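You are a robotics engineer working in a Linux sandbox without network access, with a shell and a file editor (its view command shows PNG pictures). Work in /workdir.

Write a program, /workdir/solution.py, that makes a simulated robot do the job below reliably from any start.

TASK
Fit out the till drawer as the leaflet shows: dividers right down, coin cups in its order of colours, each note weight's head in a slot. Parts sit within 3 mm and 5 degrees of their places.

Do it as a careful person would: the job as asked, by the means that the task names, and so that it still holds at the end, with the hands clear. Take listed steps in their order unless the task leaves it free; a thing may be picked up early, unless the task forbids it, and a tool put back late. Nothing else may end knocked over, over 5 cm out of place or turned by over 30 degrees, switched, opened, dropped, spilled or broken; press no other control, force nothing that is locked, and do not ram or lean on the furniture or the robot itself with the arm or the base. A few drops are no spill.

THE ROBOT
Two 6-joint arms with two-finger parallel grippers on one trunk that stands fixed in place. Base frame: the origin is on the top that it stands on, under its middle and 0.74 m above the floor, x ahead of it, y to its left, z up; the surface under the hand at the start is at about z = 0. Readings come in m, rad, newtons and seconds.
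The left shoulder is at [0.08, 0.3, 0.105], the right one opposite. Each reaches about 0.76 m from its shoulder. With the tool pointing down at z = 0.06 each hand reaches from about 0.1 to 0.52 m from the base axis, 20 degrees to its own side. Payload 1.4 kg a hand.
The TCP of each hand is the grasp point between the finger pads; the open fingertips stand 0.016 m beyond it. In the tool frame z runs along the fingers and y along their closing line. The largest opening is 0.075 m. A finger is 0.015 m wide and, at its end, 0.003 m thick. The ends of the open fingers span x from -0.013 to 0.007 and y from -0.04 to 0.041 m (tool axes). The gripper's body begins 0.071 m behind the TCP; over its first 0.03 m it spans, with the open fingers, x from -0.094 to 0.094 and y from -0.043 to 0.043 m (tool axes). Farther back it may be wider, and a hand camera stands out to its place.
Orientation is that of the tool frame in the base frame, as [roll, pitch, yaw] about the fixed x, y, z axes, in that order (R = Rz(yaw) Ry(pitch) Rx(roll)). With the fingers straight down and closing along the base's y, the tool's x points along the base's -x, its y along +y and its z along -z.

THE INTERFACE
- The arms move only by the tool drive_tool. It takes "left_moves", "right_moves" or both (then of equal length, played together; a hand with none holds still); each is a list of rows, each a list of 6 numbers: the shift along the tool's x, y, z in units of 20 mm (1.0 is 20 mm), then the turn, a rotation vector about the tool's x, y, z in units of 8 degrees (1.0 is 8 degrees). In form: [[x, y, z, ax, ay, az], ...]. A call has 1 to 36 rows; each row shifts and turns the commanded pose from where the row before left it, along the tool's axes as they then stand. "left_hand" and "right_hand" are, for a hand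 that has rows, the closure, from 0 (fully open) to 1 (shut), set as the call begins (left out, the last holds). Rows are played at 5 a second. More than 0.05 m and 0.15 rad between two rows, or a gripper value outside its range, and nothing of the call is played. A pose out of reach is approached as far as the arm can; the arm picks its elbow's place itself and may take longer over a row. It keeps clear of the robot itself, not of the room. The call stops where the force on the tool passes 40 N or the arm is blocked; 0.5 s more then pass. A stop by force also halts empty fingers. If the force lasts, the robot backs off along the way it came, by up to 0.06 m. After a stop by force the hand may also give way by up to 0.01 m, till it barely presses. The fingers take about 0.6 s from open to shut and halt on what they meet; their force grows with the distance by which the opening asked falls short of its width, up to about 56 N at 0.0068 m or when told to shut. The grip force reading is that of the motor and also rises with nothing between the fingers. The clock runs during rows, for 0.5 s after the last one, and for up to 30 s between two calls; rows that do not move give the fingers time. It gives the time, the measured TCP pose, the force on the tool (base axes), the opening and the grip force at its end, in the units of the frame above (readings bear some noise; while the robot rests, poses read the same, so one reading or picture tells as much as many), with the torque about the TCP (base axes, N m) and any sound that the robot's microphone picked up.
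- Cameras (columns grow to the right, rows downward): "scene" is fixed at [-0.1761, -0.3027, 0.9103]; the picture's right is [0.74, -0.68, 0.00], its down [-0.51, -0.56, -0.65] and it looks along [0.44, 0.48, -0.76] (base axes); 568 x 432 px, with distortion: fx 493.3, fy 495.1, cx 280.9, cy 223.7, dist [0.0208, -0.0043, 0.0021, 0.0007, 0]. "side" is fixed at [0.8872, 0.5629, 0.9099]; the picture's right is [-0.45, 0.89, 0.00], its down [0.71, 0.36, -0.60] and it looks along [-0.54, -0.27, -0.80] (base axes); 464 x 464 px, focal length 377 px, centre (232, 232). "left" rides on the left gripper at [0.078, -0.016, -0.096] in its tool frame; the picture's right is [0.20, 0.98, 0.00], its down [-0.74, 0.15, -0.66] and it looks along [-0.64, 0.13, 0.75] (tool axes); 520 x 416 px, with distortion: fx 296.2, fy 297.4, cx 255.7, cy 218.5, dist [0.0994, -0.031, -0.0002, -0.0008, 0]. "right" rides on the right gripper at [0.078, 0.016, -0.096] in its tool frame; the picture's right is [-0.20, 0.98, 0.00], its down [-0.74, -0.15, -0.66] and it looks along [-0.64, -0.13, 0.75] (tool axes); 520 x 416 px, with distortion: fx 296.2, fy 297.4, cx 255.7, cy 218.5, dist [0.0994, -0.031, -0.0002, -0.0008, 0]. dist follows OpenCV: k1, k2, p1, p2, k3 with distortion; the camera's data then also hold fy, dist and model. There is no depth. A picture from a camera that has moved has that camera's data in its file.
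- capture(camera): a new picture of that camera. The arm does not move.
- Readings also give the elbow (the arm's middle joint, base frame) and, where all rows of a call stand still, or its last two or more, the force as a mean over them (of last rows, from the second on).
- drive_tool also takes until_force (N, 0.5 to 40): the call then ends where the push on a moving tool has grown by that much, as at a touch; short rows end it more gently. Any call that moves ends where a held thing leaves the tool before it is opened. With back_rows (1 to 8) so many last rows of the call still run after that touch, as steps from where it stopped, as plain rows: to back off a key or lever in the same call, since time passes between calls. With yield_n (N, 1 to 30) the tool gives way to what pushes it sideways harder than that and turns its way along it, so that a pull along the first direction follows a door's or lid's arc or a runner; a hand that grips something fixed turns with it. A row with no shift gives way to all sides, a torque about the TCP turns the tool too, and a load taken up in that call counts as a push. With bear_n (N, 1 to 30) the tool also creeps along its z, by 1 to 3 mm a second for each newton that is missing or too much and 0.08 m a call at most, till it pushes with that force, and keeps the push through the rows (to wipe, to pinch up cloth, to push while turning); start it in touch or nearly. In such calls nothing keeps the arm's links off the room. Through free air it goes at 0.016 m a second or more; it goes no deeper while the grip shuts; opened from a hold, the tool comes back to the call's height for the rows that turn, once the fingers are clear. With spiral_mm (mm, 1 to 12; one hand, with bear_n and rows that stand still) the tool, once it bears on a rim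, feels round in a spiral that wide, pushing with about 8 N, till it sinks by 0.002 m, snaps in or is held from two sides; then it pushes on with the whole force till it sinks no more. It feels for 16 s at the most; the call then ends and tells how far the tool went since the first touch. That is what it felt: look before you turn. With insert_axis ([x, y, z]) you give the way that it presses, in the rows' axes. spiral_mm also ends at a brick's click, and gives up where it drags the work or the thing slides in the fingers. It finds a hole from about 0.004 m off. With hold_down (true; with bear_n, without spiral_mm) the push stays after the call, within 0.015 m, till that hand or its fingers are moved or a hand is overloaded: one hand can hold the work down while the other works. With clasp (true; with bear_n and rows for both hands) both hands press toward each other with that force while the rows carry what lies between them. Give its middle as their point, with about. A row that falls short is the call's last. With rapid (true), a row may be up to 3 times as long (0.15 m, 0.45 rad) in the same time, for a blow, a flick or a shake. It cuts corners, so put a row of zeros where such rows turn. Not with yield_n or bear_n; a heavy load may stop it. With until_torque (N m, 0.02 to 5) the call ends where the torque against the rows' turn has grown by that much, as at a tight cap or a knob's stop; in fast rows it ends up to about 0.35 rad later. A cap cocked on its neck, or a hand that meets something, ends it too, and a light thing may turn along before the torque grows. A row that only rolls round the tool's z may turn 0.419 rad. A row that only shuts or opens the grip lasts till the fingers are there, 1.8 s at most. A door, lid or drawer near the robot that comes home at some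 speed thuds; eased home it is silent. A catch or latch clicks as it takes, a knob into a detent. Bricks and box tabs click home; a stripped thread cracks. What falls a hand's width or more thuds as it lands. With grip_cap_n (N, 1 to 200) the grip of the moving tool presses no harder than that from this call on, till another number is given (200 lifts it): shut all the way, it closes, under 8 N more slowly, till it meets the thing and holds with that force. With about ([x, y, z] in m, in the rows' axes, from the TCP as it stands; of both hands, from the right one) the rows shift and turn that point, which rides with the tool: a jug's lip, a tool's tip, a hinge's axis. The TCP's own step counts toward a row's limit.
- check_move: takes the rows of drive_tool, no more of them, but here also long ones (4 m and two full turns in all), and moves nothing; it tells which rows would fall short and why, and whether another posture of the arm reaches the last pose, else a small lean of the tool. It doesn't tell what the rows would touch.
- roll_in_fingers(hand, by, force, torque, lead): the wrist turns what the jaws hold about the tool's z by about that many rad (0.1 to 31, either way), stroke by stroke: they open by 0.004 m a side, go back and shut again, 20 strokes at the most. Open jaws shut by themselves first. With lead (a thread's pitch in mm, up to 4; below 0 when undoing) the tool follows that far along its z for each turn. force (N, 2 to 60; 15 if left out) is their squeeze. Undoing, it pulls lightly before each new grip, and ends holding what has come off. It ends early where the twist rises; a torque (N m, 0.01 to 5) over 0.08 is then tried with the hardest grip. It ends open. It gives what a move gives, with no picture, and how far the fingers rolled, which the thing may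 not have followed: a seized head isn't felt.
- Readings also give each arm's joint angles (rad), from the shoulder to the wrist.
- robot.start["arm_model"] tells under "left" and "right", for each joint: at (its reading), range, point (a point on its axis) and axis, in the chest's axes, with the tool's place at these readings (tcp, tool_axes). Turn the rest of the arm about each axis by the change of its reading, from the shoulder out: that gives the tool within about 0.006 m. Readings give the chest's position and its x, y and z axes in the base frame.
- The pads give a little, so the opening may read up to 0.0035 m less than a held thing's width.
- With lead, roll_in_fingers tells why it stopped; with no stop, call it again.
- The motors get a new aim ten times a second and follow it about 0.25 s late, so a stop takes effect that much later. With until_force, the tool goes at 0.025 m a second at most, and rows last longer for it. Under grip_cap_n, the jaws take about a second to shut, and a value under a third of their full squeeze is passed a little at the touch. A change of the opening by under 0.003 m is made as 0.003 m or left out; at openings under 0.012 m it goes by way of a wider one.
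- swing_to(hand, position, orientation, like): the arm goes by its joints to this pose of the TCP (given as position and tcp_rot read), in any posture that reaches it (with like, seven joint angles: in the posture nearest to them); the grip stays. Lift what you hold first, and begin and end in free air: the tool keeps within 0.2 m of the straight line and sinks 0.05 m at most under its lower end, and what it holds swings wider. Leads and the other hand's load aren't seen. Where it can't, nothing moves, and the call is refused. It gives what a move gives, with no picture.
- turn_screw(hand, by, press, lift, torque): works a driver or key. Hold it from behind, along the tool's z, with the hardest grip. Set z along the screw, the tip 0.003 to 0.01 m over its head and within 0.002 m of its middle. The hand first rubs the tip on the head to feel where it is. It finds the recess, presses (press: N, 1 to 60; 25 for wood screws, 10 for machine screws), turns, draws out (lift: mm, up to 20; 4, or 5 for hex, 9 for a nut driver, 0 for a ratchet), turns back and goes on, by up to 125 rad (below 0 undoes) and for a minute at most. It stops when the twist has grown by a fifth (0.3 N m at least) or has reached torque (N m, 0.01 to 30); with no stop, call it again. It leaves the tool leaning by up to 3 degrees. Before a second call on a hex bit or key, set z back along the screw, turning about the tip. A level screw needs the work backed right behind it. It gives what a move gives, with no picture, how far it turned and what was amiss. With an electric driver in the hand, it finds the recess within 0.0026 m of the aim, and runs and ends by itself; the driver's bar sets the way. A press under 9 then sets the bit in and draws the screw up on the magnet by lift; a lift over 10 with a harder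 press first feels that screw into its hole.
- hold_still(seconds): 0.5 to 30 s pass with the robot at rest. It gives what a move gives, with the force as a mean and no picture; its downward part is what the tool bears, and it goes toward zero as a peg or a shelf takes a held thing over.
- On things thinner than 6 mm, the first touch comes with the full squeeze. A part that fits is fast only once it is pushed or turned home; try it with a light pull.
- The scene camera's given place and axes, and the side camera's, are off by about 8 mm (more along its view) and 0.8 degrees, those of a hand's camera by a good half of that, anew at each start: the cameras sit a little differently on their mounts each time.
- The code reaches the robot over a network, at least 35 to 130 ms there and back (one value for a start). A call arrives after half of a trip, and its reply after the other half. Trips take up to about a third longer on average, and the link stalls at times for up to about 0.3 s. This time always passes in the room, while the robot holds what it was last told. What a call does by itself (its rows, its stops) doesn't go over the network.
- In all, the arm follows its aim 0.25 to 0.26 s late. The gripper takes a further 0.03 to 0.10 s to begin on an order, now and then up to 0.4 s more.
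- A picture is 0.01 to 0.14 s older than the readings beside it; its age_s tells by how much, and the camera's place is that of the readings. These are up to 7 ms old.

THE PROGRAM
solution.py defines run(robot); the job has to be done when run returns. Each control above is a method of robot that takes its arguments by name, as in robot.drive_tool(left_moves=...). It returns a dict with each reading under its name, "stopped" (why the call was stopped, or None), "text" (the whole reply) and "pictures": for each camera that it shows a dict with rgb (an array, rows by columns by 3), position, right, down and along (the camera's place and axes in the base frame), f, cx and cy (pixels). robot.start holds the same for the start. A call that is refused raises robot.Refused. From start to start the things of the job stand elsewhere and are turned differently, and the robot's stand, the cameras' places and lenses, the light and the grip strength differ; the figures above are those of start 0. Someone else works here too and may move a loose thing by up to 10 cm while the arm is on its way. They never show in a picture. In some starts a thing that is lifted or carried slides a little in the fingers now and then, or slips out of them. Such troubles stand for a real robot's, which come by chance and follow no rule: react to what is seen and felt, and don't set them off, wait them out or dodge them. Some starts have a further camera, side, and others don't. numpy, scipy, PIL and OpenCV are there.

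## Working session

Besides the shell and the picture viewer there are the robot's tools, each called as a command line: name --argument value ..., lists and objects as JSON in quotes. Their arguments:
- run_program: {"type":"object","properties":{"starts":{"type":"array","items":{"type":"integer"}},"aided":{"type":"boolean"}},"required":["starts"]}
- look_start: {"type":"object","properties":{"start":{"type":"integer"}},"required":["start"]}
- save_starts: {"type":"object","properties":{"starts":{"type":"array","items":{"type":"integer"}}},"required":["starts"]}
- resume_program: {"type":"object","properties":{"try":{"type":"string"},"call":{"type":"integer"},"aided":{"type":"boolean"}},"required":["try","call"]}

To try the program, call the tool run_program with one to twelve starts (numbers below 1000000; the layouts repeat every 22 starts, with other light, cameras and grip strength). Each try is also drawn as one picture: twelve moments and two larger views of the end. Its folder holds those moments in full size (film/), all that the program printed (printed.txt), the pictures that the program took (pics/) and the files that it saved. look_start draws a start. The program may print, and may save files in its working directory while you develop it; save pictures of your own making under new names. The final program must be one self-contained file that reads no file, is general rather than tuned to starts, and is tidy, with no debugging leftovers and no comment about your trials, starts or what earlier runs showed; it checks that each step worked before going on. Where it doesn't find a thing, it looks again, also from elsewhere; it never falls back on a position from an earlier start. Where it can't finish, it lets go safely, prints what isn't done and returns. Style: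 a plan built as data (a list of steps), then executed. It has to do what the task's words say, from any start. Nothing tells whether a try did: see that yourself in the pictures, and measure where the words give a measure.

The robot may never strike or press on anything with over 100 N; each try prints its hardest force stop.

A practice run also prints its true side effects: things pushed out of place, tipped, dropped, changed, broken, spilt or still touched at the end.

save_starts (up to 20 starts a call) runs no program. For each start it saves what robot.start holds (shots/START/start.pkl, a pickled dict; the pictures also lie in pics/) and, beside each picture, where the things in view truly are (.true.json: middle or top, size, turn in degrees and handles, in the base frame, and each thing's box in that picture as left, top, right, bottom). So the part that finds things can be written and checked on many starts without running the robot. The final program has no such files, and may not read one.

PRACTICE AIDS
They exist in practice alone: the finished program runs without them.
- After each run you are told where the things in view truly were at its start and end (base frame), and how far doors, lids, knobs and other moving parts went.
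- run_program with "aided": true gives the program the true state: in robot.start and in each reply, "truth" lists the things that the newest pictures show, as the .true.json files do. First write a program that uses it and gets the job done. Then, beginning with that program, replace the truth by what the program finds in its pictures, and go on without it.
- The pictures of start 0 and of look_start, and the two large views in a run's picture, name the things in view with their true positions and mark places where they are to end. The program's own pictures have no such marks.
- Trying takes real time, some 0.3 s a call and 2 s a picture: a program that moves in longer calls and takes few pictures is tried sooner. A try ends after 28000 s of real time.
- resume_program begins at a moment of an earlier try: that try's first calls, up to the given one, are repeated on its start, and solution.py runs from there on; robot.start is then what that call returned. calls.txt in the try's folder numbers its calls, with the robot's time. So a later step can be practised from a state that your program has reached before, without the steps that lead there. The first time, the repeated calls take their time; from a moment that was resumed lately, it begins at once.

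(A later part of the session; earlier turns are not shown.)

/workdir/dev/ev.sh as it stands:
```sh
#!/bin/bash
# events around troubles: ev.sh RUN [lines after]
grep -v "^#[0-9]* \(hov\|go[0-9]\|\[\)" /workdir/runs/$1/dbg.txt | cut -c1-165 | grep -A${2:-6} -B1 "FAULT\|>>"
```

run_program --starts '[8,13,15,5,16,2]' --aided true

```text
start 8: the program ran to its end; ended at 1774 s after 813 calls; force stops 0; side effects: none; picture: runs/029_start8/film.png
truly, at the start (base frame, m): till drawer middle [0.304, -0.13, 0.033], turned -88.0 degrees; long divider middle [0.326, 0.26, 0.029], turned 15.0 degrees; short divider middle [0.339, 0.212, 0.029], turned 15.0 degrees; short divider middle [0.352, 0.163, 0.029], turned 15.0 degrees; short divider middle [0.365, 0.115, 0.029], turned 15.0 degrees; coin cup middle [0.336, -0.609, 0.019], turned 99.0 degrees; coin cup middle [0.118, -0.494, 0.019], turned 168.0 degrees; coin cup middle [0.053, -0.619, 0.019], turned 47.0 degrees; coin cup middle [0.22, -0.372, 0.019], turned -173.0 degrees; note weight middle [0.519, -0.465, 0.021], turned 0.0 degrees; note weight middle [0.449, -0.356, 0.021], turned 102.0 degrees; note weight middle [0.418, -0.451, 0.021], turned -11.0 degrees; note weight middle [0.452, -0.639, 0.021], turned -134.0 degrees; divider rack middle [0.345, 0.188, 0.009], turned -75.0 degrees; till drawer leaflet middle [0.607, -0.096, 0.133], turned -89.0 degrees
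truly, at the end (base frame, m): till drawer middle [0.304, -0.13, 0.033], turned -88.0 degrees; long divider middle [0.274, -0.13, 0.031], turned -88.0 degrees; short divider middle [0.314, -0.046, 0.031], turned 2.0 degrees; short divider middle [0.32, -0.213, 0.031], turned 2.0 degrees; short divider middle [0.317, -0.129, 0.031], turned 2.0 degrees; coin cup middle [0.234, -0.006, 0.027], turned 91.0 degrees; coin cup middle [0.236, -0.089, 0.027], turned -88.0 degrees; coin cup middle [0.239, -0.173, 0.027], turned 92.0 degrees; coin cup middle [0.241, -0.257, 0.027], turned -88.0 degrees; note weight middle [0.385, -0.001, 0.029], turned -88.0 degrees; note weight middle [0.39, -0.169, 0.029], turned -88.0 degrees; note weight middle [0.391, -0.254, 0.029], turned -87.0 degrees; note weight middle [0.387, -0.084, 0.029], turned -89.0 degrees; divider rack middle [0.346, 0.182, 0.009], turned -74.0 degrees
the short dividers: the short divider slipped out of the left hand; trying again
the short dividers: the short divider is not where it was; trying again
the short dividers: the short divider is not where it was; trying again
the short dividers: the short divider is not where it was; trying again
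the short dividers: the short divider is not where it was; trying again
the short dividers: the short divider is not where it was; trying again
the short dividers: the short divider is not where it was; trying again
the coin cups: the blue cup slipped out of the right hand; trying again
the note weights: the note weight slipped out of the right hand; trying again
the note weights: the note weight is not where it was; trying again
the note weights: the note weight is not where it was; trying again
The drawer is fitted out.

start 13: the program ran to its end; ended at 1858 s after 856 calls; force stops 0; side effects: none; picture: runs/029_start13/film.png
truly, at the start (base frame, m): till drawer middle [0.328, 0.165, 0.033], turned -91.0 degrees; long divider middle [0.358, 0.561, 0.029], turned -4.0 degrees; short divider middle [0.354, 0.511, 0.029], turned -4.0 degrees; short divider middle [0.351, 0.461, 0.029], turned -4.0 degrees; short divider middle [0.347, 0.411, 0.029], turned -4.0 degrees; coin cup middle [0.281, -0.276, 0.019], turned 36.0 degrees; coin cup middle [0.107, -0.147, 0.019], turned -116.0 degrees; coin cup middle [0.166, -0.271, 0.019], turned -63.0 degrees; coin cup middle [0.28, -0.085, 0.019], turned -151.0 degrees; note weight middle [0.434, -0.092, 0.021], turned -81.0 degrees; note weight middle [0.321, -0.176, 0.021], turned -78.0 degrees; note weight middle [0.543, -0.184, 0.021], turned 127.0 degrees; note weight middle [0.379, -0.293, 0.021], turned -6.0 degrees; divider rack middle [0.353, 0.486, 0.009], turned -94.0 degrees; till drawer leaflet middle [0.626, 0.117, 0.133], turned -87.0 degrees
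truly, at the end (base frame, m): till drawer middle [0.328, 0.165, 0.033], turned -91.0 degrees; long divider middle [0.298, 0.165, 0.031], turned -91.0 degrees; short divider middle [0.341, 0.081, 0.031], turned -1.0 degrees; short divider middle [0.341, 0.165, 0.031], turned -1.0 degrees; short divider middle [0.342, 0.248, 0.031], turned -1.0 degrees; coin cup middle [0.264, 0.291, 0.027], turned 89.0 degrees; coin cup middle [0.262, 0.207, 0.027], turned -90.0 degrees; coin cup middle [0.262, 0.124, 0.027], turned 89.0 degrees; coin cup middle [0.261, 0.039, 0.027], turned -90.0 degrees; note weight middle [0.412, 0.121, 0.029], turned -89.0 degrees; note weight middle [0.411, 0.04, 0.029], turned -93.0 degrees; note weight middle [0.413, 0.205, 0.029], turned -91.0 degrees; note weight middle [0.414, 0.29, 0.029], turned -91.0 degrees; divider rack middle [0.353, 0.486, 0.009], turned -94.0 degrees
the short dividers: the short divider slipped out of the left hand; trying again
the coin cups: the blue cup slipped out of the right hand; trying again
the note weights: the note weight slipped out of the left hand; trying again
the note weights: no hand can make the next move; trying again
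The drawer is fitted out.

start 15: the program ran to its end; ended at 1779 s after 808 calls; force stops 0; side effects: none; picture: runs/029_start15/film.png
truly, at the start (base frame, m): till drawer middle [0.315, -0.141, 0.033], turned -88.0 degrees; long divider middle [0.34, 0.278, 0.029], turned 19.0 degrees; short divider middle [0.357, 0.231, 0.029], turned 19.0 degrees; short divider middle [0.373, 0.184, 0.029], turned 19.0 degrees; short divider middle [0.39, 0.137, 0.029], turned 19.0 degrees; coin cup middle [0.3, -0.553, 0.019], turned -68.0 degrees; coin cup middle [0.127, -0.456, 0.019], turned 122.0 degrees; coin cup middle [0.079, -0.592, 0.019], turned 135.0 degrees; coin cup middle [0.242, -0.438, 0.019], turned -93.0 degrees; note weight middle [0.445, -0.39, 0.021], turned -90.0 degrees; note weight middle [0.388, -0.479, 0.021], turned -17.0 degrees; note weight middle [0.604, -0.418, 0.021], turned 81.0 degrees; note weight middle [0.548, -0.537, 0.021], turned 34.0 degrees; divider rack middle [0.365, 0.208, 0.009], turned -71.0 degrees
truly, at the end (base frame, m): till drawer middle [0.315, -0.141, 0.033], turned -88.0 degrees; long divider middle [0.285, -0.142, 0.031], turned -88.0 degrees; short divider middle [0.326, -0.056, 0.031], turned 2.0 degrees; short divider middle [0.331, -0.224, 0.031], turned 1.0 degrees; short divider middle [0.328, -0.14, 0.031], turned 2.0 degrees; coin cup middle [0.245, -0.017, 0.027], turned -88.0 degrees; coin cup middle [0.247, -0.1, 0.027], turned -88.0 degrees; coin cup middle [0.251, -0.185, 0.027], turned 92.0 degrees; coin cup middle [0.253, -0.268, 0.027], turned -88.0 degrees; note weight middle [0.398, -0.096, 0.029], turned -88.0 degrees; note weight middle [0.403, -0.265, 0.029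], turned -87.0 degrees; note weight middle [0.396, -0.012, 0.029], turned -88.0 degrees; note weight middle [0.401, -0.18, 0.029], turned -88.0 degrees; divider rack middle [0.366, 0.205, 0.009], turned -71.0 degrees
the long divider: the long divider slipped out of the left hand; trying again
the coin cups: the blue cup slipped out of the right hand; trying again
the note weights: the note weight slipped out of the right hand; trying again
The drawer is fitted out.

start 5: the program ran to its end; ended at 5141 s after 2140 calls; force stops 0; side effects: none; picture: runs/029_start5/film.png
truly, at the start (base frame, m): till drawer middle [0.301, 0.051, 0.033], turned -94.0 degrees; long divider middle [0.3, 0.47, 0.029], turned 24.0 degrees; short divider middle [0.321, 0.425, 0.029], turned 24.0 degrees; short divider middle [0.341, 0.379, 0.029], turned 24.0 degrees; short divider middle [0.361, 0.333, 0.029], turned 24.0 degrees; coin cup middle [0.362, -0.372, 0.019], turned -15.0 degrees; coin cup middle [0.179, -0.231, 0.019], turned 137.0 degrees; coin cup middle [0.231, -0.394, 0.019], turned 57.0 degrees; coin cup middle [0.283, -0.204, 0.019], turned -86.0 degrees; note weight middle [0.536, -0.183, 0.021], turned -95.0 degrees; note weight middle [0.431, -0.248, 0.021], turned 99.0 degrees; note weight middle [0.497, -0.31, 0.021], turned -97.0 degrees; note weight middle [0.546, -0.431, 0.021], turned -41.0 degrees; divider rack middle [0.331, 0.402, 0.009], turned -66.0 degrees; till drawer leaflet middle [0.624, 0.078, 0.133], turned -93.0 degrees
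truly, at the end (base frame, m): till drawer middle [0.307, 0.052, 0.033], turned -93.0 degrees; long divider middle [0.277, 0.054, 0.031], turned -93.0 degrees; short divider middle [0.324, 0.135, 0.031], turned -3.0 degrees; short divider middle [0.28, -0.513, 0.023], turned 180.0 degrees; short divider middle [0.32, 0.051, 0.031], turned -3.0 degrees; coin cup middle [0.362, -0.372, 0.019], turned -15.0 degrees; coin cup middle [0.179, -0.231, 0.019], turned 137.0 degrees; coin cup middle [0.231, -0.394, 0.019], turned 57.0 degrees; coin cup middle [0.283, -0.204, 0.019], turned -86.0 degrees; note weight middle [0.536, -0.183, 0.021], turned -95.0 degrees; note weight middle [0.431, -0.248, 0.021], turned 99.0 degrees; note weight middle [0.497, -0.31, 0.021], turned -97.0 degrees; note weight middle [0.546, -0.431, 0.021], turned -41.0 degrees; divider rack middle [0.331, 0.4, 0.009], turned -66.0 degrees
the short dividers: the short divider slipped out of the left hand; trying again
the short dividers: the short divider did not go in; trying again
the short dividers: the short divider did not go in; trying again
the short dividers: the short divider did not go in; trying again
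the short dividers: the short divider did not go in; trying again
the short dividers: the short divider cannot be fitted with this grip; trying again
the short dividers: the short divider did not go in; trying again
the short dividers: the short divider cannot be fitted with this grip; trying again
Not done: the short dividers, the coin cups, the note weights (too many tries failed).

start 16: the program ran to its end; ended at 1888 s after 831 calls; force stops 0; side effects: none; picture: runs/029_start16/film.png
truly, at the start (base frame, m): till drawer middle [0.33, 0.299, 0.033], turned -2.0 degrees; long divider middle [0.291, 0.656, 0.029], turned 8.0 degrees; short divider middle [0.298, 0.607, 0.029], turned 8.0 degrees; short divider middle [0.305, 0.557, 0.029], turned 8.0 degrees; short divider middle [0.312, 0.508, 0.029], turned 8.0 degrees; coin cup middle [0.359, -0.122, 0.019], turned 27.0 degrees; coin cup middle [0.222, 0.023, 0.019], turned 87.0 degrees; coin cup middle [0.165, -0.102, 0.019], turned 24.0 degrees; coin cup middle [0.36, 0.087, 0.019], turned -99.0 degrees; note weight middle [0.527, 0.064, 0.021], turned -92.0 degrees; note weight middle [0.518, 0.014, 0.021], turned -80.0 degrees; note weight middle [0.524, -0.046, 0.021], turned -86.0 degrees; note weight middle [0.479, -0.146, 0.021], turned 86.0 degrees; till drawer leaflet middle [0.649, 0.303, 0.133], turned -89.0 degrees; divider rack middle [0.301, 0.582, 0.009], turned -82.0 degrees
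truly, at the end (base frame, m): till drawer middle [0.33, 0.299, 0.033], turned -2.0 degrees; long divider middle [0.329, 0.269, 0.031], turned -2.0 degrees; short divider middle [0.414, 0.31, 0.031], turned 88.0 degrees; short divider middle [0.246, 0.314, 0.031], turned 88.0 degrees; short divider middle [0.33, 0.312, 0.031], turned 88.0 degrees; coin cup middle [0.201, 0.236, 0.027], turned -2.0 degrees; coin cup middle [0.286, 0.234, 0.027], turned -2.0 degrees; coin cup middle [0.37, 0.232, 0.027], turned -2.0 degrees; coin cup middle [0.454, 0.229, 0.027], turned 178.0 degrees; note weight middle [0.375, 0.382, 0.029], turned 0.0 degrees; note weight middle [0.458, 0.38, 0.029], turned -2.0 degrees; note weight middle [0.206, 0.386, 0.029], turned -1.0 degrees; note weight middle [0.29, 0.384, 0.029], turned -1.0 degrees; divider rack middle [0.301, 0.584, 0.009], turned -82.0 degrees
the short dividers: the short divider slipped out of the left hand; trying again
the coin cups: the red cup slipped out of the left hand; trying again
the note weights: the note weight slipped out of the left hand; trying again
The drawer is fitted out.

start 2: the program ran to its end; ended at 1752 s after 795 calls; force stops 0; side effects: none; picture: runs/029_start2/film.png
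truly, at the start (base frame, m): till drawer middle [0.308, -0.141, 0.033], turned -93.0 degrees; long divider middle [0.363, 0.283, 0.029], turned -12.0 degrees; short divider middle [0.353, 0.234, 0.029], turned -12.0 degrees; short divider middle [0.343, 0.185, 0.029], turned -12.0 degrees; short divider middle [0.333, 0.136, 0.029], turned -12.0 degrees; coin cup middle [0.32, -0.635, 0.019], turned -118.0 degrees; coin cup middle [0.263, -0.511, 0.019], turned 94.0 degrees; coin cup middle [0.047, -0.479, 0.019], turned -178.0 degrees; coin cup middle [0.249, -0.401, 0.019], turned -168.0 degrees; note weight middle [0.429, -0.417, 0.021], turned -87.0 degrees; note weight middle [0.567, -0.472, 0.021], turned -109.0 degrees; note weight middle [0.398, -0.54, 0.021], turned 91.0 degrees; note weight middle [0.581, -0.621, 0.021], turned 103.0 degrees; divider rack middle [0.348, 0.209, 0.009], turned -102.0 degrees
truly, at the end (base frame, m): till drawer middle [0.308, -0.141, 0.033], turned -93.0 degrees; long divider middle [0.278, -0.14, 0.031], turned 87.0 degrees; short divider middle [0.324, -0.058, 0.031], turned -3.0 degrees; short divider middle [0.321, -0.142, 0.031], turned -3.0 degrees; short divider middle [0.317, -0.226, 0.031], turned -3.0 degrees; coin cup middle [0.247, -0.012, 0.027], turned -93.0 degrees; coin cup middle [0.243, -0.097, 0.027], turned 87.0 degrees; coin cup middle [0.239, -0.18, 0.027], turned -93.0 degrees; coin cup middle [0.235, -0.264, 0.027], turned -93.0 degrees; note weight middle [0.386, -0.271, 0.029], turned -93.0 degrees; note weight middle [0.39, -0.186, 0.029], turned -93.0 degrees; note weight middle [0.394, -0.103, 0.029], turned -93.0 degrees; note weight middle [0.398, -0.019, 0.029], turned -93.0 degrees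; divider rack middle [0.348, 0.209, 0.009], turned -102.0 degrees
the long divider: the long divider slipped out of the left hand; trying again
the long divider: the long divider is not where it was; trying again
the short dividers: the short divider is not where it was; trying again
the coin cups: the red cup slipped out of the right hand; trying again
the note weights: the note weight slipped out of the right hand; trying again
the note weights: the note weight is not where it was; trying again
the note weights: the note weight slipped out of the right hand; trying again
The drawer is fitted out.
```

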